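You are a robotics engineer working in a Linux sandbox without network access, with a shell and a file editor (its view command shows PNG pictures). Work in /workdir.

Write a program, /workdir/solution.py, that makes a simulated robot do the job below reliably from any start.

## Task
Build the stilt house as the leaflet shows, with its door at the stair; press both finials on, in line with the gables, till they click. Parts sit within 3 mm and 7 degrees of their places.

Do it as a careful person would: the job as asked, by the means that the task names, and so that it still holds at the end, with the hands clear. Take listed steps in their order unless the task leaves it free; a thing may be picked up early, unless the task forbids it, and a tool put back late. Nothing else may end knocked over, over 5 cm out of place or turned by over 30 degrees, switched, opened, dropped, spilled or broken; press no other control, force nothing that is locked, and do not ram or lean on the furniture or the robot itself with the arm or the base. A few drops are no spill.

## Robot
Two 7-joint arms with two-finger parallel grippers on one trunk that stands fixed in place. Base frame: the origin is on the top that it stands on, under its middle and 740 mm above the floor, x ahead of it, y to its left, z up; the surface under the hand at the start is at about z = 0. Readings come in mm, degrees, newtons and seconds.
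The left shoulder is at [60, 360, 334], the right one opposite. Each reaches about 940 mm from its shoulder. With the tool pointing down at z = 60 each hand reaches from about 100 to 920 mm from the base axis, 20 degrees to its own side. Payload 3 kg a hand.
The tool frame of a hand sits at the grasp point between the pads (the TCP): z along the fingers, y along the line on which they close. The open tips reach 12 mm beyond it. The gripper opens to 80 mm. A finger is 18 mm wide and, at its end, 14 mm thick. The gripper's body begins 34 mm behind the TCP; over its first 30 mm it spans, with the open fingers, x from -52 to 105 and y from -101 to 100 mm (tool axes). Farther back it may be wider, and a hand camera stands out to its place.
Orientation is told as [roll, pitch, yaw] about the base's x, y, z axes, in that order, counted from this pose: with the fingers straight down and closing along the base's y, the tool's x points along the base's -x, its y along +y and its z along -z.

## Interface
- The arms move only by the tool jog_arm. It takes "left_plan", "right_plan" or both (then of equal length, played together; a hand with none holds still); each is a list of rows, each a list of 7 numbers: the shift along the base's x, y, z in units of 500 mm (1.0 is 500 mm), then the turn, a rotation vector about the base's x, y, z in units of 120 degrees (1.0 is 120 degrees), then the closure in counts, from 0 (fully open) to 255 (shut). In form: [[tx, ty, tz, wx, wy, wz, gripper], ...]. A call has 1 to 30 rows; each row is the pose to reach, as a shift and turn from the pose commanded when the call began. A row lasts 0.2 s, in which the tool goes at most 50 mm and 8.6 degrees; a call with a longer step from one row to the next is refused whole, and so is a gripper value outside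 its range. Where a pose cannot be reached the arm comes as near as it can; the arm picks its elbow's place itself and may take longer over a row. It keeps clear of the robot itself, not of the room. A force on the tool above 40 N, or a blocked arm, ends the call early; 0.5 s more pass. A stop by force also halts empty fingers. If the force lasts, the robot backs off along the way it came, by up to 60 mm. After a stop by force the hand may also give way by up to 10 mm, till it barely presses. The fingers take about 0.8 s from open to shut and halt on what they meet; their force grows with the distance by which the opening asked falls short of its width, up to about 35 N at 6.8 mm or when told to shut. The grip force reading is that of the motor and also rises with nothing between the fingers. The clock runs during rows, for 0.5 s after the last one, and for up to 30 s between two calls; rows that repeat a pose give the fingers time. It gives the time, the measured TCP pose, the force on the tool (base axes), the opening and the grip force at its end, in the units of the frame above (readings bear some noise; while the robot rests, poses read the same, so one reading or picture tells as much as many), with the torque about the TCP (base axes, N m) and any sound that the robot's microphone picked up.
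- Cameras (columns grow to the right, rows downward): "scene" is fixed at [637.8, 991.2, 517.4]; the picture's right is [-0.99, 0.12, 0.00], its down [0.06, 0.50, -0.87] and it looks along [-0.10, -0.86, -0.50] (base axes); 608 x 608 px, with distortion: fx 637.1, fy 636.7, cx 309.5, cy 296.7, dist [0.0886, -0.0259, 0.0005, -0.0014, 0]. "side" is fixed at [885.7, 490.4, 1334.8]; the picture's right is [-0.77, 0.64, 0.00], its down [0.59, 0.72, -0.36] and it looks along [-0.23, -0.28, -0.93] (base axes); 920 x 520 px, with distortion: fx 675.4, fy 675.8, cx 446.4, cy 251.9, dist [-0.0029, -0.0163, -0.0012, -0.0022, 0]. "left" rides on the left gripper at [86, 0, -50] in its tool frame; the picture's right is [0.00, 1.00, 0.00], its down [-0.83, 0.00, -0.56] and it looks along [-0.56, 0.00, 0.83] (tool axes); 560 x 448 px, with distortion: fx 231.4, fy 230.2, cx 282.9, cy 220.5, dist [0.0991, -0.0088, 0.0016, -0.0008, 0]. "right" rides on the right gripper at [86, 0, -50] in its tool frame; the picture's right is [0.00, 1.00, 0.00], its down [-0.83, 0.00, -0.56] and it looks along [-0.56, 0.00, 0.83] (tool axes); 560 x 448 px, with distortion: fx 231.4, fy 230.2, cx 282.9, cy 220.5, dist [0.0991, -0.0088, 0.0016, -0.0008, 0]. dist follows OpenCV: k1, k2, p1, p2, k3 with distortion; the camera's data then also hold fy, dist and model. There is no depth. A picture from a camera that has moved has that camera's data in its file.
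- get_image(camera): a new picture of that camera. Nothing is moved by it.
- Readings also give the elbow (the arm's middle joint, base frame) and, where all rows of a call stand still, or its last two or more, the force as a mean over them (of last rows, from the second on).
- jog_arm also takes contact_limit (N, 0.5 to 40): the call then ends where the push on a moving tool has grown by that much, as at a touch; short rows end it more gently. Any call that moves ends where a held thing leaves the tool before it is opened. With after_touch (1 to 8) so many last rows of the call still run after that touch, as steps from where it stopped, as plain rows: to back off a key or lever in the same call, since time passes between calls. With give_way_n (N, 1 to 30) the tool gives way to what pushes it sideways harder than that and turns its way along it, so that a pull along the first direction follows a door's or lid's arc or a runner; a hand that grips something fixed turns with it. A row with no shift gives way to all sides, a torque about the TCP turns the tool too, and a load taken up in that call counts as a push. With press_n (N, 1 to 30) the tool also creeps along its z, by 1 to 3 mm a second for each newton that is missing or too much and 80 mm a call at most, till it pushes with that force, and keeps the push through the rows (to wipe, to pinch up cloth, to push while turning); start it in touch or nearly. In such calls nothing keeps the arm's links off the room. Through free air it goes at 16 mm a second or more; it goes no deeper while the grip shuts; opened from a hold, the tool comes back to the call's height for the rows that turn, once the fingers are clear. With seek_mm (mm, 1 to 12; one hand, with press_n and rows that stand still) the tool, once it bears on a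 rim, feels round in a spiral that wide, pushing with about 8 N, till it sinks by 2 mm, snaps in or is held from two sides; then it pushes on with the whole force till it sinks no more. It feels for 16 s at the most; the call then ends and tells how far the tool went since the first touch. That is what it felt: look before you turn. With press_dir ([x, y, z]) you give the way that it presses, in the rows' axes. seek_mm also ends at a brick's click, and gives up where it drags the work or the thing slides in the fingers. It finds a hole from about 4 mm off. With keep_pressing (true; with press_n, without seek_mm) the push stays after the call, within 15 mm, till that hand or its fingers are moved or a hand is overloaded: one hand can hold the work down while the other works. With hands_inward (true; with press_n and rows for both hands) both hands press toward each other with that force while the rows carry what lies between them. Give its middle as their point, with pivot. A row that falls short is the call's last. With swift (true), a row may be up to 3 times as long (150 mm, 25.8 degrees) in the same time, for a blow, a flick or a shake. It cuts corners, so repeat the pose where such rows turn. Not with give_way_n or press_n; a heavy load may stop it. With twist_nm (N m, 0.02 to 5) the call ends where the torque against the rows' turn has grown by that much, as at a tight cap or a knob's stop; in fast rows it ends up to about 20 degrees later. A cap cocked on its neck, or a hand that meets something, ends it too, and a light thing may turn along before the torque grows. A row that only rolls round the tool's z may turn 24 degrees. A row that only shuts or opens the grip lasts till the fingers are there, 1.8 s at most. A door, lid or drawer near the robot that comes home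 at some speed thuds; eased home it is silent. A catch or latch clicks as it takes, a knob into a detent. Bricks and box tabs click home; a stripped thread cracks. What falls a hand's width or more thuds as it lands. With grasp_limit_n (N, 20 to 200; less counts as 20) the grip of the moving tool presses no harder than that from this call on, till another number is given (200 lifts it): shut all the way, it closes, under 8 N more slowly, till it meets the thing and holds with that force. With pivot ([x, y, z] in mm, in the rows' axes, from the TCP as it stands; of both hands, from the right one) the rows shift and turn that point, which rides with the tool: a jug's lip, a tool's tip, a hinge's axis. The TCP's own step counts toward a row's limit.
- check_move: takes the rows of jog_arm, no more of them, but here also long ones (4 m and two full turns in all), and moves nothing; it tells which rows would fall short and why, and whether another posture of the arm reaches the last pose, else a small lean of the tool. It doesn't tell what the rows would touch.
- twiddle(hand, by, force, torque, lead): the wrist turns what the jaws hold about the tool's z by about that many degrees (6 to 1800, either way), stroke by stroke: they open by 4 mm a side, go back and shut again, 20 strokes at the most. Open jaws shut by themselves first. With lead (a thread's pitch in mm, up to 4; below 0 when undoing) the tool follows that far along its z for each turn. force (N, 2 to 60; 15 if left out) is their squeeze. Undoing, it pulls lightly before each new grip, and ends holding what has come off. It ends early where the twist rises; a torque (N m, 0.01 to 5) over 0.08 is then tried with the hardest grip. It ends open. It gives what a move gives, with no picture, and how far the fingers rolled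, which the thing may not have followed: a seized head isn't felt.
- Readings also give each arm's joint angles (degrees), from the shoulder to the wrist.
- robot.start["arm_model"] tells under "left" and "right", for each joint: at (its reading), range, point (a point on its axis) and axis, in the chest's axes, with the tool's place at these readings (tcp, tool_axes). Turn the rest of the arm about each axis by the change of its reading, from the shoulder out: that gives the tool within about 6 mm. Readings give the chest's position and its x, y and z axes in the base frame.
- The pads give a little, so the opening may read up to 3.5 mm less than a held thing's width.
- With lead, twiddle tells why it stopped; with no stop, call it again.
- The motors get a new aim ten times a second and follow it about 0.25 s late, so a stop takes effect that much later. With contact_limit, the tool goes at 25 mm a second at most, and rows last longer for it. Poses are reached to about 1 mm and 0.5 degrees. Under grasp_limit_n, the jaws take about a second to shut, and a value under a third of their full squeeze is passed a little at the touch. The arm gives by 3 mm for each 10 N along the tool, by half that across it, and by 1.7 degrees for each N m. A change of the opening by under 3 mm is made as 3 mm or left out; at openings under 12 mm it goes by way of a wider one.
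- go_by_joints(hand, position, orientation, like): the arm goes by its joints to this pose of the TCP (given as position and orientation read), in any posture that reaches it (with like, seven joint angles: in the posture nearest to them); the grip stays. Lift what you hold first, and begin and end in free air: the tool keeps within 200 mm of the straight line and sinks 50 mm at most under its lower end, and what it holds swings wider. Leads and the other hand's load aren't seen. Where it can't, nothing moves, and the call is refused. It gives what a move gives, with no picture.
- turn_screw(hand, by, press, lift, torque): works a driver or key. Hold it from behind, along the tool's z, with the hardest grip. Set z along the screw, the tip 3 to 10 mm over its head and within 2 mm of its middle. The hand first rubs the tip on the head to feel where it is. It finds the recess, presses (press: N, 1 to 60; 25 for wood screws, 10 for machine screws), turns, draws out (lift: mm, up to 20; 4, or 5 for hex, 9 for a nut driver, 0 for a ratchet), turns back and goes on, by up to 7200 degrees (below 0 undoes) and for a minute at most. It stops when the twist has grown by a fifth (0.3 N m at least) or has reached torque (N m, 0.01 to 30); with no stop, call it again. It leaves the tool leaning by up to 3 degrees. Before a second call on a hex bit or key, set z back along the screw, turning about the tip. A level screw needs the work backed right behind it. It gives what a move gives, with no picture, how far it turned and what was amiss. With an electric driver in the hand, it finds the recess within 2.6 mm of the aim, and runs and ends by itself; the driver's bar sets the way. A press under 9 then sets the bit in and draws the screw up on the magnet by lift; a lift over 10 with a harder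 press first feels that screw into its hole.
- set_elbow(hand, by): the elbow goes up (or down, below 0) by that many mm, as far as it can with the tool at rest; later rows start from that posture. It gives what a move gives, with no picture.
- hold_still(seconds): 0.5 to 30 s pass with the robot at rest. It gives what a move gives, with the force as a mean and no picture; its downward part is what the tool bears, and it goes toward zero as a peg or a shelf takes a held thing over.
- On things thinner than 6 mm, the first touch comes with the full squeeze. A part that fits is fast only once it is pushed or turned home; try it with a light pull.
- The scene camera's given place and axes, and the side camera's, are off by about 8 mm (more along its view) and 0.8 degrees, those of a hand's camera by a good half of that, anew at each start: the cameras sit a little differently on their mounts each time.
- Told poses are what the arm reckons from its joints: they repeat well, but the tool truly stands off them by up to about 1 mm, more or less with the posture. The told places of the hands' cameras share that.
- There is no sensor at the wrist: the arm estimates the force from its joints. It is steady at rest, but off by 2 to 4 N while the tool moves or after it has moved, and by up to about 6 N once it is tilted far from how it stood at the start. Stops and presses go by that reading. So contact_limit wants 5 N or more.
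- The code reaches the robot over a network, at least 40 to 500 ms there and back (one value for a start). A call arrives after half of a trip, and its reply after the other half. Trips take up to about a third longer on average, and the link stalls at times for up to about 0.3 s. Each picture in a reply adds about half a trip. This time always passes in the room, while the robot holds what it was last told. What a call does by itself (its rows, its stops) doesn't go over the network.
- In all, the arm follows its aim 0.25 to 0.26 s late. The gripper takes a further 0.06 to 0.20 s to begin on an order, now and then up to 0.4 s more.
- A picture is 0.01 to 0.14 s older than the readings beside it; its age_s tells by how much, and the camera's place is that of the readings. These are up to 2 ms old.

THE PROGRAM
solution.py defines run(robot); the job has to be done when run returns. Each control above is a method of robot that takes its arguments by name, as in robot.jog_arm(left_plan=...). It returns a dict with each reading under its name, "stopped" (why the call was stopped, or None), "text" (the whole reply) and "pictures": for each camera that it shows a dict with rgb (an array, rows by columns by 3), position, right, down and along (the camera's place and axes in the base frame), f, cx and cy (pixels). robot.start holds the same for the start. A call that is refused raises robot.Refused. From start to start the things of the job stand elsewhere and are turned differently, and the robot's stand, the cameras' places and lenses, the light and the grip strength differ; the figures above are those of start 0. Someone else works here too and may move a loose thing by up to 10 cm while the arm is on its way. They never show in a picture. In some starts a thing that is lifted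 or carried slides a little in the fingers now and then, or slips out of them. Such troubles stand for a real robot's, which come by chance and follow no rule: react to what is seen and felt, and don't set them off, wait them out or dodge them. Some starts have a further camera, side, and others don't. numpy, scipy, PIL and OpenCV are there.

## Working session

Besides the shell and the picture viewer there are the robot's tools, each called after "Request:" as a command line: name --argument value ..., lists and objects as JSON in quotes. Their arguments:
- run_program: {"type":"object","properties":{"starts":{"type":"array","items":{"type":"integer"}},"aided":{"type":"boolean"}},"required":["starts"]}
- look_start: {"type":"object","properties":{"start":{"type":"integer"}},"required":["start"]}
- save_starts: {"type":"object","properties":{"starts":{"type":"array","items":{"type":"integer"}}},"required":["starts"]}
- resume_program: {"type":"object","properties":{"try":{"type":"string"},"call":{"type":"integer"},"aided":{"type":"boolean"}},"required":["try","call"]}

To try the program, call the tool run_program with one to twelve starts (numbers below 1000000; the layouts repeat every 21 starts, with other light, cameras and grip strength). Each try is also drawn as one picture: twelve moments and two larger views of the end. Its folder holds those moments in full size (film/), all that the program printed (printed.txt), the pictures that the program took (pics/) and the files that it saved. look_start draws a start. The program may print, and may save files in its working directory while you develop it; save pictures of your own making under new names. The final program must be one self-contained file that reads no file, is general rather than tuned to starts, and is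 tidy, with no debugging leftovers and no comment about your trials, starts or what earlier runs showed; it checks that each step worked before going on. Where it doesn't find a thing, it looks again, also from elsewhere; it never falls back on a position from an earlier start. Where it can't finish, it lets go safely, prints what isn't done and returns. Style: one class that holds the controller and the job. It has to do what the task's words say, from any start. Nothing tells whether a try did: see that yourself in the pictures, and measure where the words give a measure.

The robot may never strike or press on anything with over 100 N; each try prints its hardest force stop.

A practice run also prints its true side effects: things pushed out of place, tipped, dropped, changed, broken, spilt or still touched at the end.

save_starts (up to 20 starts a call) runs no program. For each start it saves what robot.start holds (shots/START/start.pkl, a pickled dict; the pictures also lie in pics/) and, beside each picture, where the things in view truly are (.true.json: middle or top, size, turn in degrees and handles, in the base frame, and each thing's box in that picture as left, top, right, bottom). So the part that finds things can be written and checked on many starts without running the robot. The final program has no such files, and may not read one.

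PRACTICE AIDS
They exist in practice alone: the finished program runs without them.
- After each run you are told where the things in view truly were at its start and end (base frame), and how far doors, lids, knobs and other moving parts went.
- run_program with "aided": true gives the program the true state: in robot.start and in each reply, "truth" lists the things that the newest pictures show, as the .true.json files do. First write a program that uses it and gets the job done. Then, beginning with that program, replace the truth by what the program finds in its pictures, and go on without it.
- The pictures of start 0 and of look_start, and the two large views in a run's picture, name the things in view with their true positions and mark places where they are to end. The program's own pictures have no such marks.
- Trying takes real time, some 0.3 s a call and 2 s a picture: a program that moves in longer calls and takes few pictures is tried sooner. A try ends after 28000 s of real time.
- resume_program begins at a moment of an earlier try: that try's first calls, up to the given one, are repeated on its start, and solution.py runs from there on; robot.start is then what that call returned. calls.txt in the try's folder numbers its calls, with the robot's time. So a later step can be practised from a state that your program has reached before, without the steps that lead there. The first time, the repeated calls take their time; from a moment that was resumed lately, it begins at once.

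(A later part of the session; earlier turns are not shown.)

```bash
cd /workdir; cat dev/harness.py; cat dev/logs.py | head -80; for s in 144 145 148 149; do echo == $s; grep -n "DROP\|Trying\|Not done" runs/033_start$s/log.txt | cut -c1-200 | head -30; done
```

```text
# ================= dev harness =================
import pickle, time, os, sys, traceback
np.set_printoptions(precision=1, suppress=True, linewidth=200)
_print = print; _log = []
def print(*a, loud=False, **k):
    if not _log: _log.append(open('log.txt', 'w'))
    _print(*a, file=_log[0], flush=True, **k)
    if loud or str(a[0]).startswith(('Trying', 'Not done', 'FAIL', 'END', 'MISHAPS')): _print(*a, **k)
class Rec:
    fuse = None
    def jog_arm(s, **kw):
        """test only: lets a load go after it has been carried some way"""
        key = s.fuse and s.fuse[0] + '_plan'
        if key in kw and kw[key][0][6] == 255 and len(kw) == 1:
            rows = np.array(kw[key]); way = np.cumsum(norm(np.diff(rows[:, :3] * 500, axis=0, prepend=np.zeros((1, 3))), axis=1))
            if way[-1] < s.fuse[1]: s.fuse[1] -= way[-1]
            else:
                k = int(np.argmax(way >= s.fuse[1])); rows = kw[key][:k + 2]; c = max(0, int(255 * (1 - (s.fuse[2] + 14) / 80))); s.fuse = None
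                rows = [r[:6] + [c if i >= k else 255] for i, r in enumerate(rows)]; jog = s.__getattr__('jog_arm')
                jog(**{key: rows + rows[-1:] * 3}); rep = jog(**{key: [[0] * 6 + [255]]})
                print('DROP injected at call', s.n, np.round(rep[key[:-4] + 'position']))
                return dict(rep, stopped='the held thing left the tool')
        return s.__getattr__('jog_arm')(**kw)
    def __init__(s, robot): s.r = robot; s.start = robot.start; s.n = 0; s.f = open('replay.pkl', 'wb'); s.last = None; s.dump('start', {}, robot.start); s.Refused = robot.Refused; s.clock = 0
    def dump(s, name, kw, rep):
        rep = dict(rep); rep['pictures'] = {k: dict(p, rgb=cv2.imencode('.png', p['rgb'])[1]) for k, p in (rep.get('pictures') or {}).items()}
        pickle.dump((name, kw, rep), s.f); s.f.flush()
    def __getattr__(s, name):
        def call(**kw):
            try: rep = getattr(s.r, name)(**kw)
            except s.Refused as e: print(f'   [{s.n}] REFUSED {name} {str(e)[:100]}'); raise
            s.n += 1; s.dump(name, kw, rep); s.last = rep; s.clock = rep.get('clock', s.clock)
            if name != 'get_image':
                extra = [l for l in rep['text'].split('\n') if 'sound' in l or 'heard' in l or 'out of reach' in l]
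                if rep.get('stopped') or extra: print(f'   [{s.n}] {name} stopped={str(rep.get("stopped"))[:150]}', *[e[:150] for e in extra])
            return rep
        return call
B = StiltHouseBuilder
def wrap(name, after=None, before=None):
    if not hasattr(B, name): return
    f = getattr(B, name)
    def g(s, *a, **k):
        c = before(s, *a, **k) if before else None
        r = f(s, *a, **k)
        if after: after(s, r, c, *a, **k)
        return r
    setattr(B, name, g)
def dd(s, a, b): return '%s %s' % s.difference(a, b)
def _merit(s, r, c, *a, **k): s.m = r
wrap('merit', _merit)
exec(open('/workdir/dev/logs.py').read())
def plain(t): return dict(vars(t), shape=None, seat=getattr(t.seat, 'number', t.seat))
def index(s, t): return ([i for i, x in enumerate(s.things) if x is t] + [t and plain(t)])[0]
def state(s, full=False):
    arms = {h: dict(vars(a), view=None, load=index(s, a.load), sightings=a.sightings[:10] if full else []) for h, a in s.arms.items()}
    return dict(things=[plain(t) for t in s.things], missing=[plain(t) for t in s.missing], table=s.table, arms=arms, start={k: v for k, v in s.start0.items() if k != 'pictures'} if full else None)
def checkpoint(s, tag): pickle.dump(state(s, True), open(f'cp_{tag}.pkl', 'wb'))
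def snapshot(s, tag, views, subjects):
    if not isinstance(s.robot, Rec): return
    st = state(s); st['views'] = [dict(vars(v), arm=v.arm.name, image=None, maps=None, tints=None, relief=None) for v in views]; st['subjects'] = [index(s, t) for t in subjects]; st['call'] = s.robot.n
    pickle.dump(('snap', tag, st), s.robot.f)
def _look(s, r, c, *a): r.call = s.robot.n
wrap('look', _look)
def caller():
    f = sys._getframe()
    while f.f_code.co_name in ('caller', '<lambda>', 'g', '<genexpr>', '<listcomp>'): f = f.f_back
    return f.f_code.co_name
wrap('merit', lambda s, r, c, t, views: caller() != 'find' and snapshot(s, caller(), views, [t]))
wrap('fit', before=lambda s, views, groups, *a, **k: caller() != 'find' and snapshot(s, 'pre ' + caller(), views, groups[0][0] if groups else []))
def table_of(s, st):
    if isinstance(st.get('table'), tuple): return st['table']
    E = st['table']; P = np.mgrid[0:900:5, -700:900:5].reshape(2, -1).T; P = P[(P @ E[:, :2].T + E[:, 2]).max(1) < 0]
    P = np.vstack([P] + [s.carry(t.pose, t.shape.corners)[:, :2] for t in s.things if not t.astray]); return P.min(0), np.minimum(P.max(0), (750, 900))
def restore(robot, path):
    now = robot.hold_still(seconds=0.5); sts = [pickle.load(open(f'/workdir/runs/{p}.pkl', 'rb')) for p in path.split()]
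    st = min(sts, key=lambda st: sum(norm(a['told'][:3, 3] - now[h + '_position']) for h, a in st['arms'].items())); live = robot.start; robot.start = st['start']; s = B(robot); s.start0 = st['start']
    for h, a in s.arms.items(): vars(a).update(st['arms'][h])
    s.things = [Record(**dict({'astray': False, **t}, shape=s.shapes[t['kind']])) for t in st['things']]; s.board = s.of_kind('board')[0]; s.table = table_of(s, st); s.missing = [Record(**dict(t, shape=s.shapes[t['kind']])) for t in st.get('missing', [])]
    for a in s.arms.values(): a.load = s.things[a.load] if isinstance(a.load, int) else None
    s.note_readings(now)
    for a in s.arms.values(): s.look(a)
    return s
_seats = B.make_seats
def seats(s):
    L = _seats(s)
    for k, x in enumerate(L): x.number = k
    for t in s.things:
        if isinstance(t.seat, int): t.seat = L[t.seat]
    return L[:globals().get('LIMIT', 99)]
B.make_seats = seats
def run(robot):
    robot = Rec(robot) if 'replaying' not in vars(type(robot)) else robot; t0 = time.time()
    if globals().get('RESUME'):
        s = restore(robot, RESUME); s.take_stock = lambda: None
    else:
        s = B(robot); s.start0 = robot.start
    globals()['S'] = s
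    try: (globals().get('MAIN') or B.run)(s)
    except Exception as e: print('FAIL', e if type(e) is RuntimeError else traceback.format_exc()[-900:])
    checkpoint(s, robot.n)
    print(f'END clock {robot.clock:.0f} cpu {time.process_time():.0f} real {time.time() - t0:.0f} calls {robot.n}')
    print('MISHAPS', [(x.kind, x.mishaps) for x in s.seats if x.mishaps], 'OPEN', [x.kind for x in s.open_seats()])
def _fill(s, seat, *a, **k): checkpoint(s, f'{s.robot.n}'); print(f'== {seat.kind} {seat.number} @call {s.robot.n} t={s.robot.clock:.0f}')
wrap('work_on', before=_fill)
def _find(s, r, c, kind, views, rests, near=None, level=True):
    print(f'{kind[:6]} {r[1]:.2f}', r[0] and s.middle(r[0]).round().astype(int), end='; ') if not near else print(f'   find level={level} {r[1]:.2f}', r[0] and (s.middle(r[0]).round(), r[0].pose[:3, 2].round(2).tolist()))
wrap('find', _find)
wrap('take_stock', lambda s, r, c: print('\neyes', *[dd(s, np.eye(4), a.eye) for a in s.arms.values()]))
wrap('search_about', lambda s, r, *a, **k: setattr(s, 'm', r))
wrap('approach', before=lambda s, r: print(' plan', f'{r.arm.name} c{r.cost:.0f} w{r.grasp.width} lean {s.lean(r.pick.low.tool,(0,0,-1)):.0f}/{s.lean(r.place.low.tool,(0,0,-1)):.0f} open {r.pick.low.opening:.0f}/{r.place.low.opening:.0f}'))
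wrap('confirm', lambda s, r, c, t, *a: print(f' [{s.robot.n}] confirm m{s.m:.2f}', dd(s, c, t.pose)), lambda s, t, *a: t.pose)
def _load(s, r, c, arm, views, base=None):
    m = s.m; s.merit(arm.load, views); print(f' [{s.robot.n}] load m{m:.2f}/{s.m:.2f} s{r[1]:.0f}', dd(s, c[0], arm.grasp), 'base', base and dd(s, c[1], base.pose), 'vis', [int(s.visible_edges(v, arm.load, s.things)[3].sum()) for v in views])
wrap('measure_load', _load, lambda s, arm, views, base=None: (arm.grasp, base and base.pose))
wrap('lower', lambda s, r, c, arm, goal, *a: print(f' lower {r:.1f} F', arm.force, 'off', s.difference(goal, arm.tool @ arm.grasp)[0]))
wrap('rub_in', lambda s, r, c, arm, h, radius: print(f'  rub {radius} {h:.1f} -> {r:.1f}'))
wrap('put_down', lambda s, r, c, plan: print(' put down', plan.pose[:3, 3]))
wrap('check_seat', lambda s, r, c, arm, t: print(f' [{s.robot.n}] seat m{s.m:.2f}', dd(s, t.seat.base.pose @ t.seat.pose @ min(t.shape.twins, key=lambda w: abs(s.twist(t.seat.base.pose @ t.seat.pose @ w, t.pose))), t.pose)))
wrap('jog', lambda s, r, c, arm, poses, **k: k.get('press_n', 0) > 3 and print(f' press {k["press_n"]} F', arm.force, (arm.tool - c)[:3, 3], arm.opening, s.clicked, 'z %.1f' % c[2, 3]), lambda s, arm, *a, **k: arm.tool)
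def _miss(s, t): print(f' [{s.robot.n}] MISS {t.kind} by {sys._getframe(2).f_code.co_name} m{getattr(s, "m", 0):.2f} at', s.middle(t), 'held' if s.holder(t) else '')
wrap('miss', before=_miss)
wrap('find_missing', before=lambda s: s.missing and checkpoint(s, f'{s.robot.n}'))
wrap('best_place', lambda s, r, c, t, views, d: print(f'  [{s.robot.n}] best place {t.kind} m{r[1]:.2f} views {len(views)}', s.middle(r[0]), r[0].pose[:3, 2].round(2).tolist()))
wrap('inspect', before=lambda s: print(f'== inspect @call {s.robot.n} t={s.robot.clock:.0f}'))
wrap('check_things', before=lambda s, things, views: print('  check', *[f'{t.kind[:4]} {s.merit(t, views):.2f}/{sum(s.visible_edges(v, t, s.things)[3].sum() for v in views):.0f}' for t in things]))

def _arm_drop(s, r, c, t, plan):
    if not isinstance(s.robot, Rec): return
    if not hasattr(s, 'dice'): s.dice = np.random.default_rng(int(abs(s.start0['left_position'][0]) * 10) + globals().get('SEED', 0)); s.dropped = []
    s.robot.fuse = None
    if plan.grasp.width != 4 and s.dice.random() < globals().get('DROPS', {}).get(t.kind, 0) and len(s.dropped) < globals().get('MOST', 99) and (t.kind not in s.dropped or globals().get('AGAIN')):
        s.dropped.append(t.kind); s.robot.fuse = [plan.arm.name, s.dice.uniform(30, 300), plan.grasp.width]
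wrap('grip', _arm_drop)
wrap('measure_roof', lambda s, r, c, *a: print('  roof slip', s.of_kind('roof')[0].seat and s.roof_slip()))

wrap('hand_over', before=lambda s, p: print(f' [{s.robot.n}] hand over {p.first.arm.name} w{p.first.grasp.width:.0f} > w{p.second.grasp.width:.0f}'))
wrap('drag', before=lambda s, t, p: print('  hook z', p.pick.low.tool[2, 3]) or print(f' [{s.robot.n}] drag {t.kind} from', s.middle(t), 'by', (p.place.low.tool - p.pick.low.tool)[:3, 3]))
def go_on(s):
    s.things += s.missing; s.missing = []; s.seats = s.make_seats(); s.make_seats = lambda: s.seats
    for _ in range(globals().get('STEPS', 1)):
        seat = s.open_seats()[0]
        while any(x is seat for x in s.open_seats()): s.work_on(s.open_seats()[0])
== 144
25:DROP injected at call 98 [ 496. -245.  240.]
27:Trying again: the stilt has left the fingers.
75:DROP injected at call 243 [533. -31. 145.]
77:Trying again: the door wall has left the fingers.
91:Trying again: the door wall had to be drawn out.
126:DROP injected at call 380 [432. 270. 240.]
128:Trying again: the jar has left the fingers.
150:DROP injected at call 443 [494. 490.  87.]
152:Trying again: the stair has left the fingers.
180:DROP injected at call 530 [405. 288. 135.]
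182:Trying again: the finial has left the fingers.
214:Trying again: the finial cannot be gripped.
220:Trying again: the finial cannot be gripped.
226:Not done, since the finial cannot be gripped. Not in place: finial.
== 145
31:DROP injected at call 125 [ 348. -194.  170.]
33:Trying again: the stilt has left the fingers.
90:DROP injected at call 311 [265. 709. 173.]
92:Trying again: the jar has left the fingers.
102:Not done, since the jar is not found again. Not in place: jar, stair, roof, finial, finial.
== 148
73:DROP injected at call 249 [490. 301. 191.]
75:Trying again: the jar has left the fingers.
85:Not done, since the jar is not found again. Not in place: jar, stair, roof, finial, finial.
== 149
27:DROP injected at call 106 [ 448. -246.  107.]
29:Trying again: the stilt has left the fingers.
46:Trying again: the floor is not where it was.
61:DROP injected at call 195 [ 558. -155.  108.]
63:Trying again: the window wall has left the fingers.
111:DROP injected at call 330 [329. 325. 169.]
113:Trying again: the jar has left the fingers.
126:Trying again: the jar has left the fingers.
154:DROP injected at call 443 [550. 220. 258.]
156:Trying again: the roof has left the fingers.
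166:Trying again: the roof has left the fingers.
182:DROP injected at call 503 [695. 191. 203.]
184:Trying again: the finial has left the fingers.
200:Not done, since the finial is not found again. Not in place: finial, finial.
```

```bash
cd /workdir; for d in runs/0*; do if [ -f $d/log.txt ] && ! grep -q "DROP" $d/log.txt; then n=$(grep -c "has left the fingers" $d/log.txt); if [ $n -gt 0 ]; then echo $d $(grep "has left the fingers" $d/log.txt | sed 's/Trying again: the //; s/ has left the fingers.//' | tr '\n' ','); fi; fi; done; ls runs | cut -c1-3 | uniq -c | tr '\n' ';'
```

```text
runs/020_start14 gable,
runs/020_start20 jar,
runs/021_start66 window wall,
runs/021_start73 finial,
runs/024_start100 stilt,gable,
runs/024_start66 floor,
runs/024_start93 floor,
runs/027_start105 window wall,window wall,window wall,gable,
runs/027_start115 stair,
runs/032_start126 floor,jar,
runs/032_start127 stilt,
runs/032_start130 roof,
runs/032_start133 stilt,
runs/032_start135 stair,stair,
      1 002;      1 004;      1 005;      1 006;      3 007;      8 008;      1 009;      1 010;      1 011;      1 012;      1 013;      1 014;      1 015;      4 016;     12 017;      8 018;      2 019;      8 020;      8 021;      1 022;      1 023;     12 024;      1 025;      1 026;     12 027;      1 028;     12 029;      1 030;      1 031;     12 032;     12 033;
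```

```bash
cd /workdir; ls runs/033_start148 runs/033_start148/film; cat runs/033_start148/printed.txt | cut -c1-200 | tail; sed -n 66,90p runs/033_start148/log.txt | cut -c1-200; sed -n 84,104p runs/033_start145/log.txt | cut -c1-200;  sed -n 176,202p runs/033_start149/log.txt | cut -c1-200
```

```text
runs/033_start148:
calls.txt
cp_104.pkl
cp_123.pkl
cp_150.pkl
cp_170.pkl
cp_192.pkl
cp_215.pkl
cp_236.pkl
cp_249.pkl
cp_277.pkl
cp_34.pkl
cp_57.pkl
cp_83.pkl
film
film.png
log.txt
pics
printed.txt
replay.pkl
solution.py

runs/033_start148/film:
00_0s.png
01_22s.png
02_59s.png
03_87s.png
04_112s.png
05_148s.png
06_175s.png
07_219s.png
08_274s.png
09_344s.png
10_410s.png
11_495s.png
Trying again: the jar has left the fingers.
Not done, since the jar is not found again. Not in place: jar, stair, roof, finial, finial.
END clock 495 cpu 83 real 725 calls 277
MISHAPS [('jar', 1)] OPEN ['jar', 'stair', 'roof', 'finial', 'finial']
 lower -0.5 F [ 1.8 -0.4  0.6] off [ 0.1  0.1 -0.5]
 [236] seat m0.72 [ 0.4 -0.2 -0.4] [ 0.5  0.2 -0.4]
== jar 9 @call 236 t=403
 plan left c31 w29 lean 20/20 open 49/45
 [241] confirm m0.64 [ 0.2 -0.7 -0.3] [-0. -0. -0.]
   [248] jog_arm stopped=None heard: thud
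   [249] jog_arm stopped=None heard: thud
DROP injected at call 249 [490. 301. 191.]
 [249] MISS jar by lose m0.64 at [489.4 300.7 179.6] held
Trying again: the jar has left the fingers.
   find level=True 0.10 (array([522., 120.,  56.]), [-0.17, -0.16, 0.97])
   find level=False 0.12 (array([529., 120.,  52.]), [0.52, 0.31, 0.79])
  [257] best place jar m0.12 views 3 [528.7 120.4  52.3] [0.52, 0.31, 0.79]
   find level=True 0.00 None
   find level=False 0.03 (array([547.,  25.,  92.]), [-0.11, -0.98, -0.15])
  [264] best place jar m0.04 views 6 [489.8 300.1  50.5] [0.27, -0.21, 0.94]
   find level=True 0.00 None
   find level=False 0.00 None
  [273] best place jar m0.04 views 9 [482.5 298.3  54.9] [0.19, -0.16, 0.97]
Not done, since the jar is not found again. Not in place: jar, stair, roof, finial, finial.
END clock 495 cpu 83 real 725 calls 277
MISHAPS [('jar', 1)] OPEN ['jar', 'stair', 'roof', 'finial', 'finial']
 [298] seat m0.77 [ 0.  -0.1  0.2] [-0.2  0.7 -0.1]
== jar 9 @call 298 t=543
 plan left c36 w29 lean 20/20 open 49/45
 [303] confirm m0.61 [ 0.8 -0.5 -0.3] [0. 0. 0.]
   [310] jog_arm stopped=None heard: thud, thud
   [311] jog_arm stopped=None heard: thud
DROP injected at call 311 [265. 709. 173.]
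 [311] MISS jar by lose m0.61 at [266.5 710.8 161.9] held
Trying again: the jar has left the fingers.
   find level=True 0.00 None
   find level=False 0.00 None
  [319] best place jar m0.00 views 3 [267.3 710.8  18.9] [0.11, -0.31, 0.94]
   find level=True 0.17 (array([380., 420.,  19.]), [0.24, 0.22, 0.95])
   find level=False 0.22 (array([387., 440.,  25.]), [-0.85, -0.05, 0.52])
  [327] best place jar m0.22 views 6 [386.5 440.3  25.3] [-0.85, -0.05, 0.52]
   find level=True 0.16 (array([396., 419.,  19.]), [-0.28, -0.17, 0.95])
   find level=False 0.20 (array([380., 428.,  30.]), [-0.63, 0.5, 0.6])
  [337] best place jar m0.20 views 9 [379.9 428.   29.6] [-0.63, 0.5, 0.6]
Not done, since the jar is not found again. Not in place: jar, stair, roof, finial, finial.
END clock 638 cpu 103 real 953 calls 342
MISHAPS [('stilt', 1), ('jar', 1)] OPEN ['jar', 'stair', 'roof', 'finial', 'finial']
 [492] seat m0.84 [-0.1 -0.2  0.1] [ 0.1 -0.1 -0.3]
== finial 12 @call 492 t=903
 plan left c92 w16 lean 40/50 open 36/32
 [495] confirm m0.83 [0.1 1.2 0.1] [ 0.  -0.  -0.1]
   [502] jog_arm stopped=None heard: thud, thud
   [503] jog_arm stopped=None heard: thud
DROP injected at call 503 [695. 191. 203.]
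 [503] MISS finial by lose m0.83 at [699.6 188.5 194.3] held
Trying again: the finial has left the fingers.
   find level=True 0.00 None
   find level=False 0.27 (array([676.,  40., 104.]), [0.5, -0.86, -0.08])
  [511] best place finial m0.27 views 3 [675.9  40.1 103.9] [0.5, -0.86, -0.08]
   find level=True 0.31 (array([647.,  33., 104.]), [-0.85, 0.52, -0.08])
   find level=False 0.00 None
  [516] best place finial m0.31 views 3 [646.6  33.2 103.9] [-0.85, 0.52, -0.08]
   find level=True 0.26 (array([608., -53.,  17.]), [0.8, -0.0, 0.6])
   find level=False 0.00 None
  [525] best place finial m0.26 views 6 [607.8 -52.6  16.7] [0.8, -0.0, 0.6]
   find level=True 0.00 None
   find level=False 0.00 None
  [533] best place finial m0.01 views 4 [605.8 -57.8  11.3] [0.83, -0.27, 0.49]
   find level=True 0.00 None
   find level=False 0.00 None
  [540] best place finial m0.00 views 9 [699.4 187.9  16.5] [0.7, -0.4, 0.6]
Not done, since the finial is not found again. Not in place: finial, finial.
END clock 1012 cpu 171 real 1347 calls 543
MISHAPS [('stilt', 1), ('floor', 1), ('window wall', 1), ('jar', 2), ('roof', 2), ('finial', 1)] OPEN ['finial', 'finial']
```

```bash
cd /workdir; for s in 140 147; do echo == $s; awk '/^== roof/{p=1} p' runs/033_start$s/log.txt | grep -v "^ press\|find level" | cut -c1-170 | head -70; done
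```

```text
== 140
== roof 11 @call 402 t=770
 plan left c2 w16 lean 0/0 open 36/32
 [408] confirm m0.78 [-0.2  0.   0.9] [ 0.1 -0.  -0.1]
 [417] load m0.77/0.76 s1 [ 0.2  1.  -0.5] [-0.1  0.  -0.2] base [-0.4 -0.1  0. ] [-0. -0. -0.] vis [436, 224]
 [420] load m0.73/0.74 s1 [-0.   0.   0.1] [0. 0. 0.] base [-0.1 -0.1  0. ] [-0. -0. -0.] vis [437, 328]
 lower 0.1 F [-1.6 -1.7  0.4] off [0.3 0.1 0.1]
 [426] seat m0.79 [ 0.6  0.  -0.4] [-0.2 -0.1 -0.1]
== finial 12 @call 426 t=819
 plan left c100 w16 lean 20/70 open 36/32
 [431] confirm m0.77 [0.4 0.4 0.2] [-0.  -0.  -0.2]
DROP injected at call 437 [490. 136. 125.]
 [437] MISS finial by lose m0.77 at [487.2 137.1 114.8] held
Trying again: the finial has left the fingers.
  [445] best place finial m0.65 views 3 [484.  138.2   6.9] [-0.97, 0.2, -0.12]
  [451] best place finial m0.75 views 5 [484.2 138.4   6.8] [-0.96, 0.17, -0.22]
  check boar 0.69/1033 wind 0.41/66 gabl 0.65/234 stil 0.22/56 stil 0.35/32 floo 0.59/458 roof 0.64/612
== finial 12 @call 451 t=863
 plan left c91 w16 lean 40/50 open 36/32
 [457] confirm m0.83 [0.2 0.9 0.1] [ 0. -0. -0.]
 [464] load m0.70/0.71 s2 [0.  0.9 0.7] [0.4 0.7 0. ] base [-0.  -0.1 -0.1] [-0.  -0.1  0. ] vis [150, 87]
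 [467] load m0.68/0.72 s1 [-0.2  0.1  0.1] [-0.2 -0.2 -0. ] base [ 0.1 -0.1  0.1] [0. 0. 0.] vis [148, 85]
 lower -0.9 F [-0.9 -0.3  3.2] off [ 0.1 -1.2 -0.8]
  roof slip [ 0.6  0.  -0. ]
 [473] seat m0.57 [ 0.4 -0.7  1.8] [  0.5   1.6 -60.1]
== finial 12 @call 473 t=902
 plan left c5 w4 lean 1/0 open 24/20
  roof slip [ 0.5  0.  -0. ]
 [479] seat m0.64 [ 0.3 -1.   1.1] [  0.8   0.2 -60.2]
   [487] jog_arm stopped=None heard: snap
  roof slip [-0.2 -0.   0. ]
 [491] seat m0.61 [-0.  0.  0.] [ 0.1  0.1 -0.4]
== finial 13 @call 491 t=934
 plan left c134 w16 lean 23/80 open 36/32
 [497] confirm m0.69 [-0.8 -0.1  0.1] [ 0.  -0.  -0.3]
 [507] load m0.69/0.69 s4 [-0.1  0.5  1.7] [ 0.2 -2.8  0.3] base [-0.1  0.1 -0.1] [ 0.1  0.  -0. ] vis [203, 96]
 [510] load m0.73/0.73 s0 [-0.3 -0.   0.1] [ 0.  -0.3 -0.1] base [-0.1  0.  -0. ] [ 0.  0. -0.] vis [203, 92]
 lower -0.9 F [1.  2.1 3.6] off [-0.5  0.4 -0.9]
  roof slip [-0.4 -0.   0. ]
 [516] seat m0.66 [-0.  -0.   1.8] [-0.1 -0.1 60.6]
== finial 13 @call 516 t=983
 plan left c2 w4 lean 0/0 open 24/20
  roof slip [-0.4 -0.   0. ]
 [522] seat m0.57 [ 0.  -0.   1.3] [ 0.6  0.2 60.2]
   [528] jog_arm stopped=None heard: snap
  roof slip [ 1.1  0.1 -0. ]
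 [532] seat m0.63 [-0.   0.1  0. ] [ 0.7  0.2 -0.4]
== inspect @call 532 t=1011
  check boar 0.65/841 gabl 0.48/176 stil 0.08/7 wind 0.02/33 door 0.00/0 gabl 0.55/166 stil 0.16/8 stil 0.17/12 stil 0.18/4 floo 0.46/392 jar 0.40/148 stai 0.36/78 fini 0
END clock 1039 cpu 154 real 1487 calls 545
MISHAPS [('stilt', 1), ('floor', 1), ('jar', 1), ('stair', 1), ('finial', 1)] OPEN []
== 147
== roof 11 @call 542 t=1165
 plan left c2 w16 lean 0/0 open 36/32
 [548] confirm m0.78 [-0.9 -0.1  0.5] [ 0.  -0.1 -0.1]
 [557] load m0.83/0.85 s1 [0.3 1.  0.1] [-0.1 -0.  -0. ] base [-0.2 -0.1 -0.1] [-0.   0.  -0.1] vis [406, 287]
 [560] load m0.77/0.79 s1 [-0.2 -0.  -0. ] [ 0. -0. -0.] base [0.1 0.  0.1] [-0.  0. -0.] vis [403, 336]
 lower 0.7 F [-0.2 -1.6  3.9] off [0.4 0.1 0.7]
 [566] seat m0.78 [0.7 0.1 0.1] [ 0.1 -0.   0.2]
== finial 12 @call 566 t=1214
 plan left c93 w16 lean 40/50 open 36/32
 [570] confirm m0.82 [-0.1 -0.6  0.1] [0.  0.  0.2]
 [577] load m0.69/0.69 s1 [0.  0.3 0. ] [-0.   0.1 -0.2] base [-0.2 -0.  -0. ] [ 0.   0.1 -0.1] vis [116, 80]
 [580] load m0.66/0.68 s0 [ 0.1 -0.1 -0.1] [-0.   0.1 -0.2] base [-0.1  0.   0. ] [ 0.  0. -0.] vis [118, 75]
 lower -1.4 F [ 0.8 -1.   0.8] off [-0.1  0.8 -1.4]
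  roof slip [0.2 0.1 0. ]
 [586] seat m0.46 [-0.1  0.3  1.9] [ 1.6 -0.8 62. ]
== finial 12 @call 586 t=1251
 plan left c2 w4 lean 2/0 open 24/20
  roof slip [0.2 0.1 0. ]
 [591] seat m0.56 [ 0. -0.  1.] [ 0.8  1.  60.6]
   [597] jog_arm stopped=None heard: snap
  roof slip [0.8 0.2 0. ]
 [601] seat m0.64 [0.  0.2 0.2] [ 0.4 -0.2  0.5]
== finial 13 @call 601 t=1280
 plan left c32 w16 lean 20/20 open 36/32
 [604] confirm m0.73 [-0.   0.4  0.2] [ 0. -0. -0.]
 [610] load m0.72/0.74 s1 [-0.2  0.   0.1] [-0.  -0.6 -0.3] base None vis [209]
   [612] jog_arm stopped=stopped in row 9 (left hand): the force on the tool changed by as much as was asked; the commanded pose now lies on the row's line, as far along 
 lower 1.9 F [ 0.4 -0.2  0.6] off [0.2 0.4 1.9]
 put down [557.1 420.    8. ]
 plan left c97 w16 lean 20/70 open 36/32
 [618] confirm m0.83 [-0.2  0.4  0.1] [-0.  -0.  -0.2]
 [632] load m0.67/0.74 s1 [ 0.4  0.  -0.4] [-0.2 -0.  -0.3] base [ 0.2  0.1 -0.1] [ 0.  -0.1  0.1] vis [187, 94]
 [635] load m0.62/0.71 s0 [-0.2 -0.2  0.1] [ 0.2 -0.   0.3] base [ 0.1  0.  -0.1] [ 0. -0. -0.] vis [190, 79]
 lower -0.4 F [ 0.3 -2.   0.1] off [ 0.2 -0.1 -0.3]
  roof slip [1.2 0.4 0. ]
 [641] seat m0.63 [ 0.2 -0.   0.9] [-0.4  0.2  0.7]
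== finial 13 @call 641 t=1365
 plan left c3 w4 lean 0/0 open 24/20
  roof slip [1.1 0.4 0. ]
 [649] seat m0.63 [ 0.5 -0.3  0.7] [ 0.2 -0.   0.6]
   [655] jog_arm stopped=None heard: snap
  roof slip [-1.4 -0.4 -0. ]
 [659] seat m0.67 [ 0.1 -0.1 -0.4] [ 0.7 -0.  -0.1]
== inspect @call 659 t=1401
  check boar 0.78/973 stil 0.22/8 roof 0.74/851 floo 0.58/386 fini 0.60/209 fini 0.60/100 stil 0.28/19 stil 0.23/7 stil 0.29/15 door 0.43/45 wind 0.00/3 gabl 0.68/185 gab
END clock 1430 cpu 205 real 1865 calls 670
MISHAPS [('stilt', 1), ('window wall', 1), ('door wall', 1), ('gable', 1), ('jar', 2), ('stair', 2)] OPEN []
```

```bash
cd /workdir; grep -n -B6 -A8 "stopped=.*40\|stopped=.*force" runs/033_start139/log.txt | cut -c1-200 | head -60
```

```text
16- [79] seat m0.70 [0.2 0.1 0.2] [ 0.1 -0.4  0.4]
17-== stilt 2 @call 79 t=154
18- plan right c15 w12 lean 0/0 open 32/28
19- [84] confirm m0.74 [0.6 0.9 0. ] [-0.   0.  -0.6]
20- [93] load m0.58/0.71 s1 [-0.2  0.4 -0.4] [ 0.  -0.6  1.2] base [ 0.  0. -0.] [ 0. -0. -0.] vis [113, 56]
21- [96] load m0.55/0.58 s2 [ 1.5 -1.  -0.1] [0.4 1.2 0.1] base [-0.  0.  0.] [ 0.  0. -0.] vis [129, 57]
22:   [98] jog_arm stopped=stopped in row 6 (right hand): the force on the tool changed by as much as was asked; the commanded pose now lies on the row's line, as far along as t
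23- lower 12.3 F [-2.  -2.1 -2.1] off [-0.   0.2 12.3]
24-  rub 2 12.3 -> 0.4
25- [104] seat m0.71 [-0.3 -0.2  0.3] [-0.   0.4  0.1]
26-== stilt 3 @call 104 t=202
27- plan right c25 w12 lean 0/0 open 32/28
28- [111] confirm m0.77 [-0.2  1.4 -0.1] [ 0.  -0.   2.7]
29-   [119] jog_arm stopped=stopped in row 7 (right hand): the held thing left the tool; the commanded pose is now the measured one heard: thud
30- [119] MISS stilt by lose m0.77 at [509.1 140.1 207.7] held
--
78-  check floo 0.59/1776 stil 0.38/136 gabl 0.46/794 boar 0.49/1574
79-== door wall 6 @call 247 t=485
80-  hook z 34.235158176520166
81- [247] drag door wall from [624.1 -24.3  15.9] by [ 52.   30.  -13.4]
82- plan right c0 w0 lean 24/24 open 0/0
83- [250] confirm m0.54 [-0.4  0.5 -0.5] [ 0.  0. -0.]
84:   [252] jog_arm stopped=stopped in row 12 (right hand): the force on the tool changed by as much as was asked; the commanded pose now lies on the row's line, as far along as 
85- press 5 F [-2.9 -5.1  2.9] [24.9 15.1 -8.4] 0.0 False z 32.9
86- press 5 F [-0.2 -2.3  5. ] [25.8 14.7 -3.8] 0.0 False z 24.5
87- [255] MISS door wall by lose m0.54 at [673.1   7.6   2.4] 
88-Trying again: the door wall had to be drawn out.
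89-   find level=True 0.00 None
90-   find level=False 0.84 (array([664.,  -5.,   1.]), [0.98, 0.19, 0.01])
91-  [266] best place door wall m0.84 views 3 [663.6  -5.1   0.8] [0.98, 0.19, 0.01]
92-   find level=True 0.64 (array([664.,  -4.,   2.]), [0.98, 0.19, 0.0])
--
124-  check boar 0.63/1344
125-== gable 8 @call 359 t=732
126-  hook z 22.571607861340308
127- [359] drag gable from [375.2 -85.8   3. ] by [ -7.8 -29.   -0.5]
128- plan right c0 w0 lean 24/24 open 0/0
129- [362] confirm m0.74 [-0.3  0.3 -0.4] [-0. -0.  0.]
130:   [364] jog_arm stopped=stopped in row 13 (right hand): the force on the tool changed by as much as was asked; the commanded pose now lies on the row's line, as far along as 
131- press 5 F [-0.8 -0.5  7.4] [ -7.2 -28.4  -0.1] 0.0 False z 19.6
132- [366] MISS gable by lose m0.74 at [ 369.5 -113.5   -0.1] 
133-Trying again: the gable had to be drawn out.
134-  [374] best place gable m0.84 views 3 [ 372.  -114.3    1.1] [0.05, 1.0, -0.0]
135-  [378] best place gable m0.83 views 5 [ 372.1 -114.4    1.6] [0.06, 1.0, -0.0]
136-  check boar 0.65/1251
137-== gable 8 @call 378 t=770
138-  hook z 22.420167898135873
139- [378] drag gable from [ 372.1 -114.4    2.8] by [  0.  -60.   -0.3]
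140- plan right c0 w0 lean 24/24 open 0/0
141- [381] confirm m0.79 [-0.2  0.3 -0.3] [-0.  -0.   0.1]
142:   [383] jog_arm stopped=stopped in row 13 (right hand): the force on the tool changed by as much as was asked; the commanded pose now lies on the row's line, as far along as 
143- press 5 F [-2.3  0.7  4.1] [  0.2 -28.8  -1.4] 0.0 False z 19.6
144- press 5 F [1.5 0.8 4.5] [  0.1 -30.1   0.1] 0.0 False z 18.2
145- [386] MISS gable by lose m0.79 at [ 373.8 -173.8   -1.4] 
146-Trying again: the gable had to be drawn out.
147-  [394] best place gable m0.84 views 3 [ 372.1 -169.1    0.8] [0.06, 1.0, 0.0]
148-  [399] best place gable m0.82 views 5 [ 372.1 -169.2    1.5] [0.06, 1.0, 0.0]
149-  check
150-== gable 8 @call 399 t=816
151- plan right c98 w36 lean 1/1 open 52/52
```

```bash
cd /workdir; for d in runs/027* runs/032* runs/033*; do echo $d $(grep "roof slip\|snap" $d/log.txt | sed 's/.*snap.*/SNAP/; s/  roof slip//' | python3 -c "
import sys,re,numpy as np
o=[]
for l in sys.stdin:
    l=l.strip()
    if l=='SNAP': o.append('|'); continue
    v=[float(x) for x in re.findall(r'-?\d+\.\d*',l)]
    if v: o.append('%.1f'%(np.hypot(v[0],v[1])*np.sign(v[0] if abs(v[0])>abs(v[1]) else v[1])))
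print(' '.join(o))"); done; grep -n "force on the tool" runs/033_start139/log.txt | grep -v "by as much as was asked" | cut -c1-200; grep -c . runs/033_start139/calls.txt; grep -n -i "40\b.*N\|overload" runs/033_start139/log.txt | cut -c1-160 | head
```

```text
runs/027_start101 0.4 0.3 | -0.1 0.2 0.3 | 0.0
runs/027_start104 -0.7 -0.7 | 0.1 -0.7 -0.5 | 0.0
runs/027_start105
runs/027_start106 -0.6 -0.7 | 0.0 -0.1 0.3 | -0.2
runs/027_start109 0.4 0.4 | 0.0 0.1 0.0 | 0.0
runs/027_start110 -0.4 -0.3 | -0.1 -0.5 -0.5 | 0.1
runs/027_start114 0.0 -0.3 | 0.0 0.5 0.3 | 0.1
runs/027_start115 -0.2 0.0 | 0.0 0.5 0.6 | -0.1
runs/027_start117 -0.5 -0.4 | 2.0 1.8 1.8 | -0.1
runs/027_start118
runs/027_start119 -0.5 -0.5 | 1.6 1.0 1.0 | 0.1
runs/027_start91 -0.7 -0.4 | -0.1 0.0 -0.1 | 0.0
runs/032_start126
runs/032_start127 -0.4 -0.1 | -0.4 0.0 -0.1 | 0.1
runs/032_start128 0.5 0.4 | -0.1 0.4 0.4 | 0.0
runs/032_start129 -1.0 -1.1 | -0.1 -0.4 -0.3 | 0.0
runs/032_start130 0.3 0.3 | 0.0 0.8 0.8 | 0.0
runs/032_start131 0.6 0.9 | -0.2 -0.5 -0.7 | 0.2
runs/032_start132 -0.4 -0.1 | 0.2 0.1 0.2 | -0.1
runs/032_start133 0.2 0.4 | -0.2 -0.1 -0.2 | 0.0
runs/032_start134 0.8 0.8 | -0.1 0.0 0.2 | -0.3
runs/032_start135
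runs/032_start136 0.3 0.4 | 0.0 0.6 0.6 | 0.1
runs/032_start137 -0.1 -0.1 | 0.1 0.9 0.7 | 1.9 1.9 -0.1
runs/033_start138 -0.3 -0.3 | 1.8 1.8 1.7 | -0.1
runs/033_start139 0.7 1.3 | -0.1 -1.5 -1.5 | 0.1
runs/033_start140 0.6 0.5 | -0.2 -0.4 -0.4 | 1.1
runs/033_start141 0.5 0.3 | 0.0 -0.3 -0.5 | 1.7 1.7 0.0
runs/033_start142 0.8 0.8 | -0.2 2.3 2.7 | -0.1
runs/033_start143 0.4 0.6 | 0.9 0.8 0.9 | 0.1
runs/033_start144 0.6 0.4 | 0.0
runs/033_start145
runs/033_start146 -1.2 -1.3 | 0.0 -0.7 -0.5 | 0.0
runs/033_start147 0.2 0.2 | 0.8 1.3 1.2 | -1.5
runs/033_start148
runs/033_start149
153:   [404] jog_arm stopped=stopped in row 8 (right hand): the force on the tool passed its limit at 40 N (the readings are from after the stop); the commanded pose is now the me
691
38: plan left c57 w12 lean 11/40 open 32/28
115: [340] confirm m0.50 [ 0.1  0.3 -0. ] [-0.   0.   0.5]
153:   [404] jog_arm stopped=stopped in row 8 (right hand): the force on the tool passed its limit at 40 N (the readings are from after the stop); the commanded
186: plan left c124 w32 lean 40/40 open 52/38
196: plan left c125 w32 lean 40/40 open 52/38
222: plan left c93 w16 lean 40/50 open 36/32
239: plan left c155 w34.3 lean 40/40 open 54/50
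245: plan left c92 w16 lean 40/50 open 36/32
```

```bash
cd /workdir; sed -n 146,165p runs/033_start139/log.txt | cut -c1-330; cd dev; python calls.py 033_start139 398 408 | cut -c1-260
```

```text
Trying again: the gable had to be drawn out.
  [394] best place gable m0.84 views 3 [ 372.1 -169.1    0.8] [0.06, 1.0, 0.0]
  [399] best place gable m0.82 views 5 [ 372.1 -169.2    1.5] [0.06, 1.0, 0.0]
  check
== gable 8 @call 399 t=816
 plan right c98 w36 lean 1/1 open 52/52
 [402] confirm m0.82 [ 0.1 -0.6 -0.3] [-0.1 -0.1  0.3]
   [404] jog_arm stopped=stopped in row 8 (right hand): the force on the tool passed its limit at 40 N (the readings are from after the stop); the commanded pose is now the me
 [407] load m0.64/0.64 s2 [ 1.1 -0.1 -0.9] [0.2 0.5 0.7] base None vis [227]
 [407] hand over right w36 > w5
 [413] load m0.69/0.68 s1 [ 1.2 -0.  -0.5] [0.2 0.1 0. ] base None vis [94, 228]
 [420] load m0.82/0.85 s3 [ 1.2  0.7 -2.8] [ 0.2 -0.1 -0.1] base None vis [109, 309]
 [425] load m0.55/0.71 s3 [-0.9 -0.2  2.4] [0.1 0.1 0.2] base [-0.2 -0.1 -0.1] [-0.1 -0.  -0. ] vis [116, 284]
 [428] load m0.69/0.75 s1 [ 0.5  0.1 -1.1] [0.  0.4 0.1] base [-0.  -0.1  0.3] [-0.   0.   0.1] vis [108, 211]
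 lower 0.1 F [-0.6 -0.1  3.7] off [0.2 0.2 0.1]
 [434] seat m0.72 [ 0.  -0.3  0.9] [ 0.   0.  -0.6]
== jar 9 @call 434 t=878
 plan left c34 w29 lean 20/20 open 49/45
   [437] jog_arm stopped=stopped in row 15 (left hand): the arm was blocked (arm near the robot's body); the commanded pose is now the measured one
   [439] REFUSED go_by_joints it found no way there; nothing moved
398 jog_ r 11  t816 [ 395.8 -179.2  130.4] [  0.   4. 160.] F [-1.9 -1.6 -0.9] w0.0 g23  
399 img right
400 jog_ r 1  t820 [ 395.8 -179.3  130.4] [  0.   4. 160.] F [-1.9 -1.6 -0.9] w51.8 g0  
401 jog_ r 17  t824 [ 368.8 -224.3   82.2] [ 1.  0. 87.] F [ 0.3 -2.9  0.9] w51.8 g0  
402 img right
403 jog_ r 1  t825 [ 369.6 -225.    82.4] [ 1.  0. 87.] F [ 0.3 -2.5  0.2] w51.8 g0  
404 jog_ r 8 {'contact_limit': 9} t829 [ 368.5 -225.8   12.4] [ 0. -0. 87.] F [-1.  -2.7 -1.4] w51.8 g0 stopped in row 8 (right hand): the force on the tool passed its limit  
405 jog_ r 1  t831 [ 368.5 -225.8   12.4] [ 0. -0. 87.] F [-0.6 -2.9 -2.7] w34.9 g30  
406 jog_ r 7  t833 [ 367.9 -226.    82.2] [ 0. -0. 87.] F [-0.9 -2.5 -3.1] w34.9 g30  
407 img right
408 jog_ l 2  t836 [480.2 438.9 320.5] [0. 0. 0.] F [-0.4 -0.7  0.2] w0.0 g24  
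```

```bash
cd /workdir; sed -n 162,176p runs/033_start139/log.txt | cut -c1-200; cd dev; python calls.py 033_start139 434 446 | cut -c1-200; grep -l "arm was blocked" ../runs/0{27,29,32,33}*/log.txt; grep -c "REFUSED" ../runs/0{27,32,33}*/log.txt | grep -v ":0"
```

```text
== jar 9 @call 434 t=878
 plan left c34 w29 lean 20/20 open 49/45
   [437] jog_arm stopped=stopped in row 15 (left hand): the arm was blocked (arm near the robot's body); the commanded pose is now the measured one
   [439] REFUSED go_by_joints it found no way there; nothing moved
 [445] confirm m0.50 [ 1.6  0.1 -0.1] [-0.  0. -0.]
   [451] jog_arm stopped=None heard: thud
DROP injected at call 452 [499. 425. 226.]
 [452] MISS jar by lose m0.50 at [499.1 424.7 214.2] held
Trying again: the jar has left the fingers.
   find level=True 0.24 (array([392., 461.,  16.]), [0.0, -0.0, 1.0])
   find level=False 0.57 (array([386., 462.,  12.]), [0.93, -0.26, 0.26])
  [461] best place jar m0.57 views 3 [386.2 462.3  12.4] [0.93, -0.26, 0.26]
   find level=True 0.54 (array([387., 462.,  13.]), [0.93, -0.26, 0.26])
   find level=False 0.53 (array([387., 463.,  13.]), [0.94, -0.26, 0.22])
  [467] best place jar m0.54 views 5 [386.6 462.6  13.2] [0.93, -0.25, 0.27]
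434 img right
435 jog_ l 1  t884 [488.8 155.5 239.9] [ 0. -0. -2.] F [ 0.3 -1.   0.3] w49.0 g0  
436 go_b l 0  t889 [488.8 155.8 240. ] [ 0. -0. -2.] F [ 0.6 -0.8  0.6] w49.0 g0  
437 jog_ l 15  t893 [388.9 470.2 125.6] [ -1. -20. -24.] F [ 0.3 -0.3  1.4] w49.0 g0 stopped in row 15 (left hand): the arm was blocked (arm near the robot 
438 jog_ r 16  t897 [ 479.6 -441.6  320.1] [-0.  0. -0.] F [ 0.3 -2.2 -1. ] w48.0 g0  
439 jog_ l 3  t899 [388.9 470.5 170.2] [ -1. -20. -24.] F [ 0.5 -1.1  0.8] w49.0 g0  
440 jog_ l 6  t906 [560.2 379.2 320.6] [0. 0. 0.] F [ 0.1 -0.5  0.4] w49.0 g0  
441 go_b l 0  t910 [560.3 378.8 320.7] [0. 0. 0.] F [ 0.8  0.3 -0.2] w49.0 g0  
442 jog_ l 2  t911 [559.7 380.  320.6] [-0. -0.  0.] F [-0.3 -0.7  0.3] w49.0 g0  
443 go_b l 0  t916 [559.7 380.5 320.9] [-0.  0.  0.] F [ 0.7 -1.6 -0.1] w49.0 g0  
444 jog_ l 10  t919 [388.  471.3  66.8] [  0. -20. -24.] F [ 0.  -1.3  0.5] w49.0 g0  
445 img left
446 jog_ l 1  t920 [391.4 471.3  66.9] [  0. -20. -24.] F [-0.2 -1.1  0.7] w49.0 g0  
../runs/033_start139/log.txt
../runs/033_start142/log.txt
../runs/033_start139/log.txt:1
```

```bash
cd /workdir; sed -n 178,228p runs/033_start144/log.txt | cut -c1-170; cat dev/top.py | head -40; cat dev/t8.py | head -40
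```

```text
 plan left c115 w16 lean 20/70 open 36/32
 [524] confirm m0.80 [-0.1 -0.2  0.1] [-0.   0.   0.2]
DROP injected at call 530 [405. 288. 135.]
 [530] MISS finial by lose m0.80 at [405.2 279.2 127.9] held
Trying again: the finial has left the fingers.
   find level=True 0.72 (array([501., 179.,   8.]), [0.93, 0.36, 0.0])
  [539] best place finial m0.72 views 3 [500.6 179.1   8.2] [0.93, 0.36, 0.0]
  [541] best place finial m0.72 views 3 [500.6 179.2   8.5] [0.93, 0.37, 0.01]
  check stil 0.40/44 stil 0.28/30 floo 0.56/455 stil 0.00/0 gabl 0.67/173 gabl 0.23/45 stil 0.08/6 door 0.00/0 wind 0.43/88 boar 0.65/651 roof 0.76/302
== finial 12 @call 541 t=1169
 plan left c51 w16 lean 30/30 open 36/32
 [544] confirm m0.80 [0.3 1.  0.1] [ 0. -0. -0.]
 [550] load m0.74/0.70 s1 [ 0.9  0.2 -1.1] [-0.  -1.8  0. ] base None vis [195]
   [552] jog_arm stopped=stopped in row 9 (left hand): the force on the tool changed by as much as was asked; the commanded pose now lies on the row's line, as far along 
 lower 2.4 F [ 1.9 -0.3  0.8] off [0.7 0.4 2.4]
 put down [557.1 390.    8. ]
 plan left c112 w16 lean 20/70 open 36/32
 [560] confirm m0.83 [1.3 0.3 0.1] [ 0.  -0.  -0.4]
 [570] load m0.75/0.72 s1 [ 0.3  0.3 -0.6] [ 0.  -0.1 -0.1] base [-0.1 -0.  -0.1] [ 0.  0. -0.] vis [200, 36]
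 [573] load m0.76/0.71 s1 [-0.   0.2 -0.3] [-0.4 -0.3 -0.3] base [-0.1  0.   0.1] [ 0.  0. -0.] vis [199, 36]
 lower -0.9 F [0.1 0.  2.5] off [-0.  -0.2 -0.9]
  roof slip [ 0.6  0.  -0. ]
 [579] seat m0.66 [-0.5  0.1  1.3] [ -0.4   0.1 -80. ]
== finial 12 @call 579 t=1250
 plan left c5 w4 lean 0/0 open 24/20
  roof slip [ 0.4  0.  -0. ]
 [584] seat m0.71 [-0.6  0.3  0.9] [  0.7  -0.3 -80.2]
 press 8 F [0.6 0.9 9.2] [-0.3 -0.5 -0.4] 3.5 False z 215.2
 press 12 F [ 0.4 -0.9 11.8] [-0.2  0.3 -0.2] 3.5 False z 214.8
 press 16 F [ 0.4 -1.2 15.9] [ 0.7  0.1 -0.3] 3.5 False z 214.6
   [592] jog_arm stopped=None heard: snap
 press 20 F [ 0.5 -0.4 18.5] [-0.8 -0.3 -1.2] 3.5 True z 214.3
  roof slip [-0. -0.  0.]
 [596] seat m0.68 [-0. -0. -0.] [ 0.  -0.  -0.6]
== finial 13 @call 596 t=1284
 [596] MISS finial by lose m0.68 at [500.6 179.2   8.5] 
Trying again: the finial cannot be gripped.
  [603] best place finial m0.75 views 3 [500.7 179.4   8.8] [0.93, 0.37, 0.02]
  [606] best place finial m0.75 views 3 [500.7 179.4   8.8] [0.93, 0.37, 0.02]
  check stil 0.28/7 stil 0.18/8 floo 0.37/419 stil 0.00/0 gabl 0.40/46 gabl 0.43/169 stil 0.00/0 door 0.00/0 wind 0.08/37 boar 0.61/605 roof 0.71/745
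== finial 13 @call 606 t=1314
 [606] MISS finial by lose m0.63 at [500.7 179.4   8.8] 
Trying again: the finial cannot be gripped.
  [612] best place finial m0.76 views 3 [500.8 179.3   8.9] [0.93, 0.37, 0.02]
  [614] best place finial m0.76 views 3 [500.8 179.3   8.9] [0.93, 0.37, 0.02]
  check stil 0.21/7 stil 0.22/8 floo 0.45/419 stil 0.00/0 gabl 0.39/45 gabl 0.42/171 stil 0.00/0 door 0.00/0 wind 0.09/37 roof 0.74/755 boar 0.60/605
== finial 13 @call 614 t=1338
 [614] MISS finial by lose m0.64 at [500.8 179.3   8.9] 
Not done, since the finial cannot be gripped. Not in place: finial.
END clock 1351 cpu 198 real 1794 calls 617
MISHAPS [('stilt', 1), ('door wall', 2), ('jar', 1), ('stair', 1), ('finial', 1), ('finial', 12)] OPEN ['finial']
"""top.py seeds|cp..: plan view of fallen states"""
from fake2 import *
def top(b,s=1.6):
    th=[t for t in b.things if t.astray and not t.seat][0]; c=b.middle(th)[:2]; im=np.full((360,360,3),255,np.uint8)
    px=lambda P:np.int32(180+(c-P[:,:2])[:,::-1]*s*0.8)
    for t in sorted(b.things,key=lambda t:b.middle(t)[2]):
        P=b.carry(t.pose,t.shape.edges[:,:3]); col=(255,0,0) if t is th else (0,0,0)
        for p,z in zip(px(P),P[:,2]): cv2.circle(im,tuple(map(int,p)),0,col if t is th else (0,int(max(0,200-2*z)),int(min(255,2*z))),-1)
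    cv2.rectangle(im,*[tuple(map(int,p)) for p in px(np.array(b.table))],(150,150,150),1)
    return im
if __name__=='__main__':
    ims=[]; kinds=__import__('os').environ.get('KINDS','stilt,window wall,door wall,gable,gable').split(',')
    for a in sys.argv[1:]:
        if a.isdigit(): b=fallen(int(a),kinds)
        else: b=rp.from_cp(f'/workdir/runs/{a}.pkl'); b.things+=b.missing; b.missing=[]
        ims.append(top(b)); th=[t for t in b.things if t.astray and not t.seat][0]
        print(a,"headroom",b.has_headroom(th,th.pose))
    mosaic(ims,'/workdir/v/a.png',cols=min(4,len(ims)),labels=sys.argv[1:])
"""why a lying part cannot be picked"""
from fake2 import *
import collections
def why(b,th):
    print(th.kind,b.middle(th),'normal',th.pose[:3,1].round(2).tolist(),'lowest %.1f'%b.lowest(th),'headroom',b.has_headroom(th,th.pose))
    C=collections.Counter(); things=b.standing(th)
    for g in b.grasps(th.shape):
        tool=th.pose@g.tool; lean=b.lean(tool,(0,0,-1))
        if lean>65: continue
        key=(g.width,)
        if b.least(b.hand_boxes(10),tool,2)<=-1: C[key+('table0',)]+=1; continue
        c,o=b.room_at(th,th.pose,g,(4,7,10),False)
        if not o:
            gaps=[(min(b.hand_gap(b.over(tool,h),g.width+8,[t],10) for h in (0,12,30,60)),t.kind) for t in things]
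            m=min(gaps); C[key+('table' if m[0]==0 and max(gaps)[0]==0 else m[1] if m[0]<2 else 'own',)]+=1; continue
        ok=[bool(b.access(a,th,th.pose,g,o)) for a in b.arms.values()]
        C[key+('OK' if any(ok) else 'no access' if any(b.stance(a,tool) for a in b.arms.values()) else 'no stance',)]+=1
    print('  ',sorted(C.items()))
def load(a):
    kinds=__import__('os').environ.get('KINDS','stilt,window wall,door wall,gable,gable').split(',')
    if a.isdigit(): return fallen(int(a),kinds)
    b=rp.from_cp(f'/workdir/runs/{a}.pkl'); b.things+=b.missing; b.missing=[]; return b
if __name__=='__main__':
  for a in sys.argv[1:]:
    b=load(a); th=[t for t in b.things if t.astray and not t.seat][0]; why(b,th)
```

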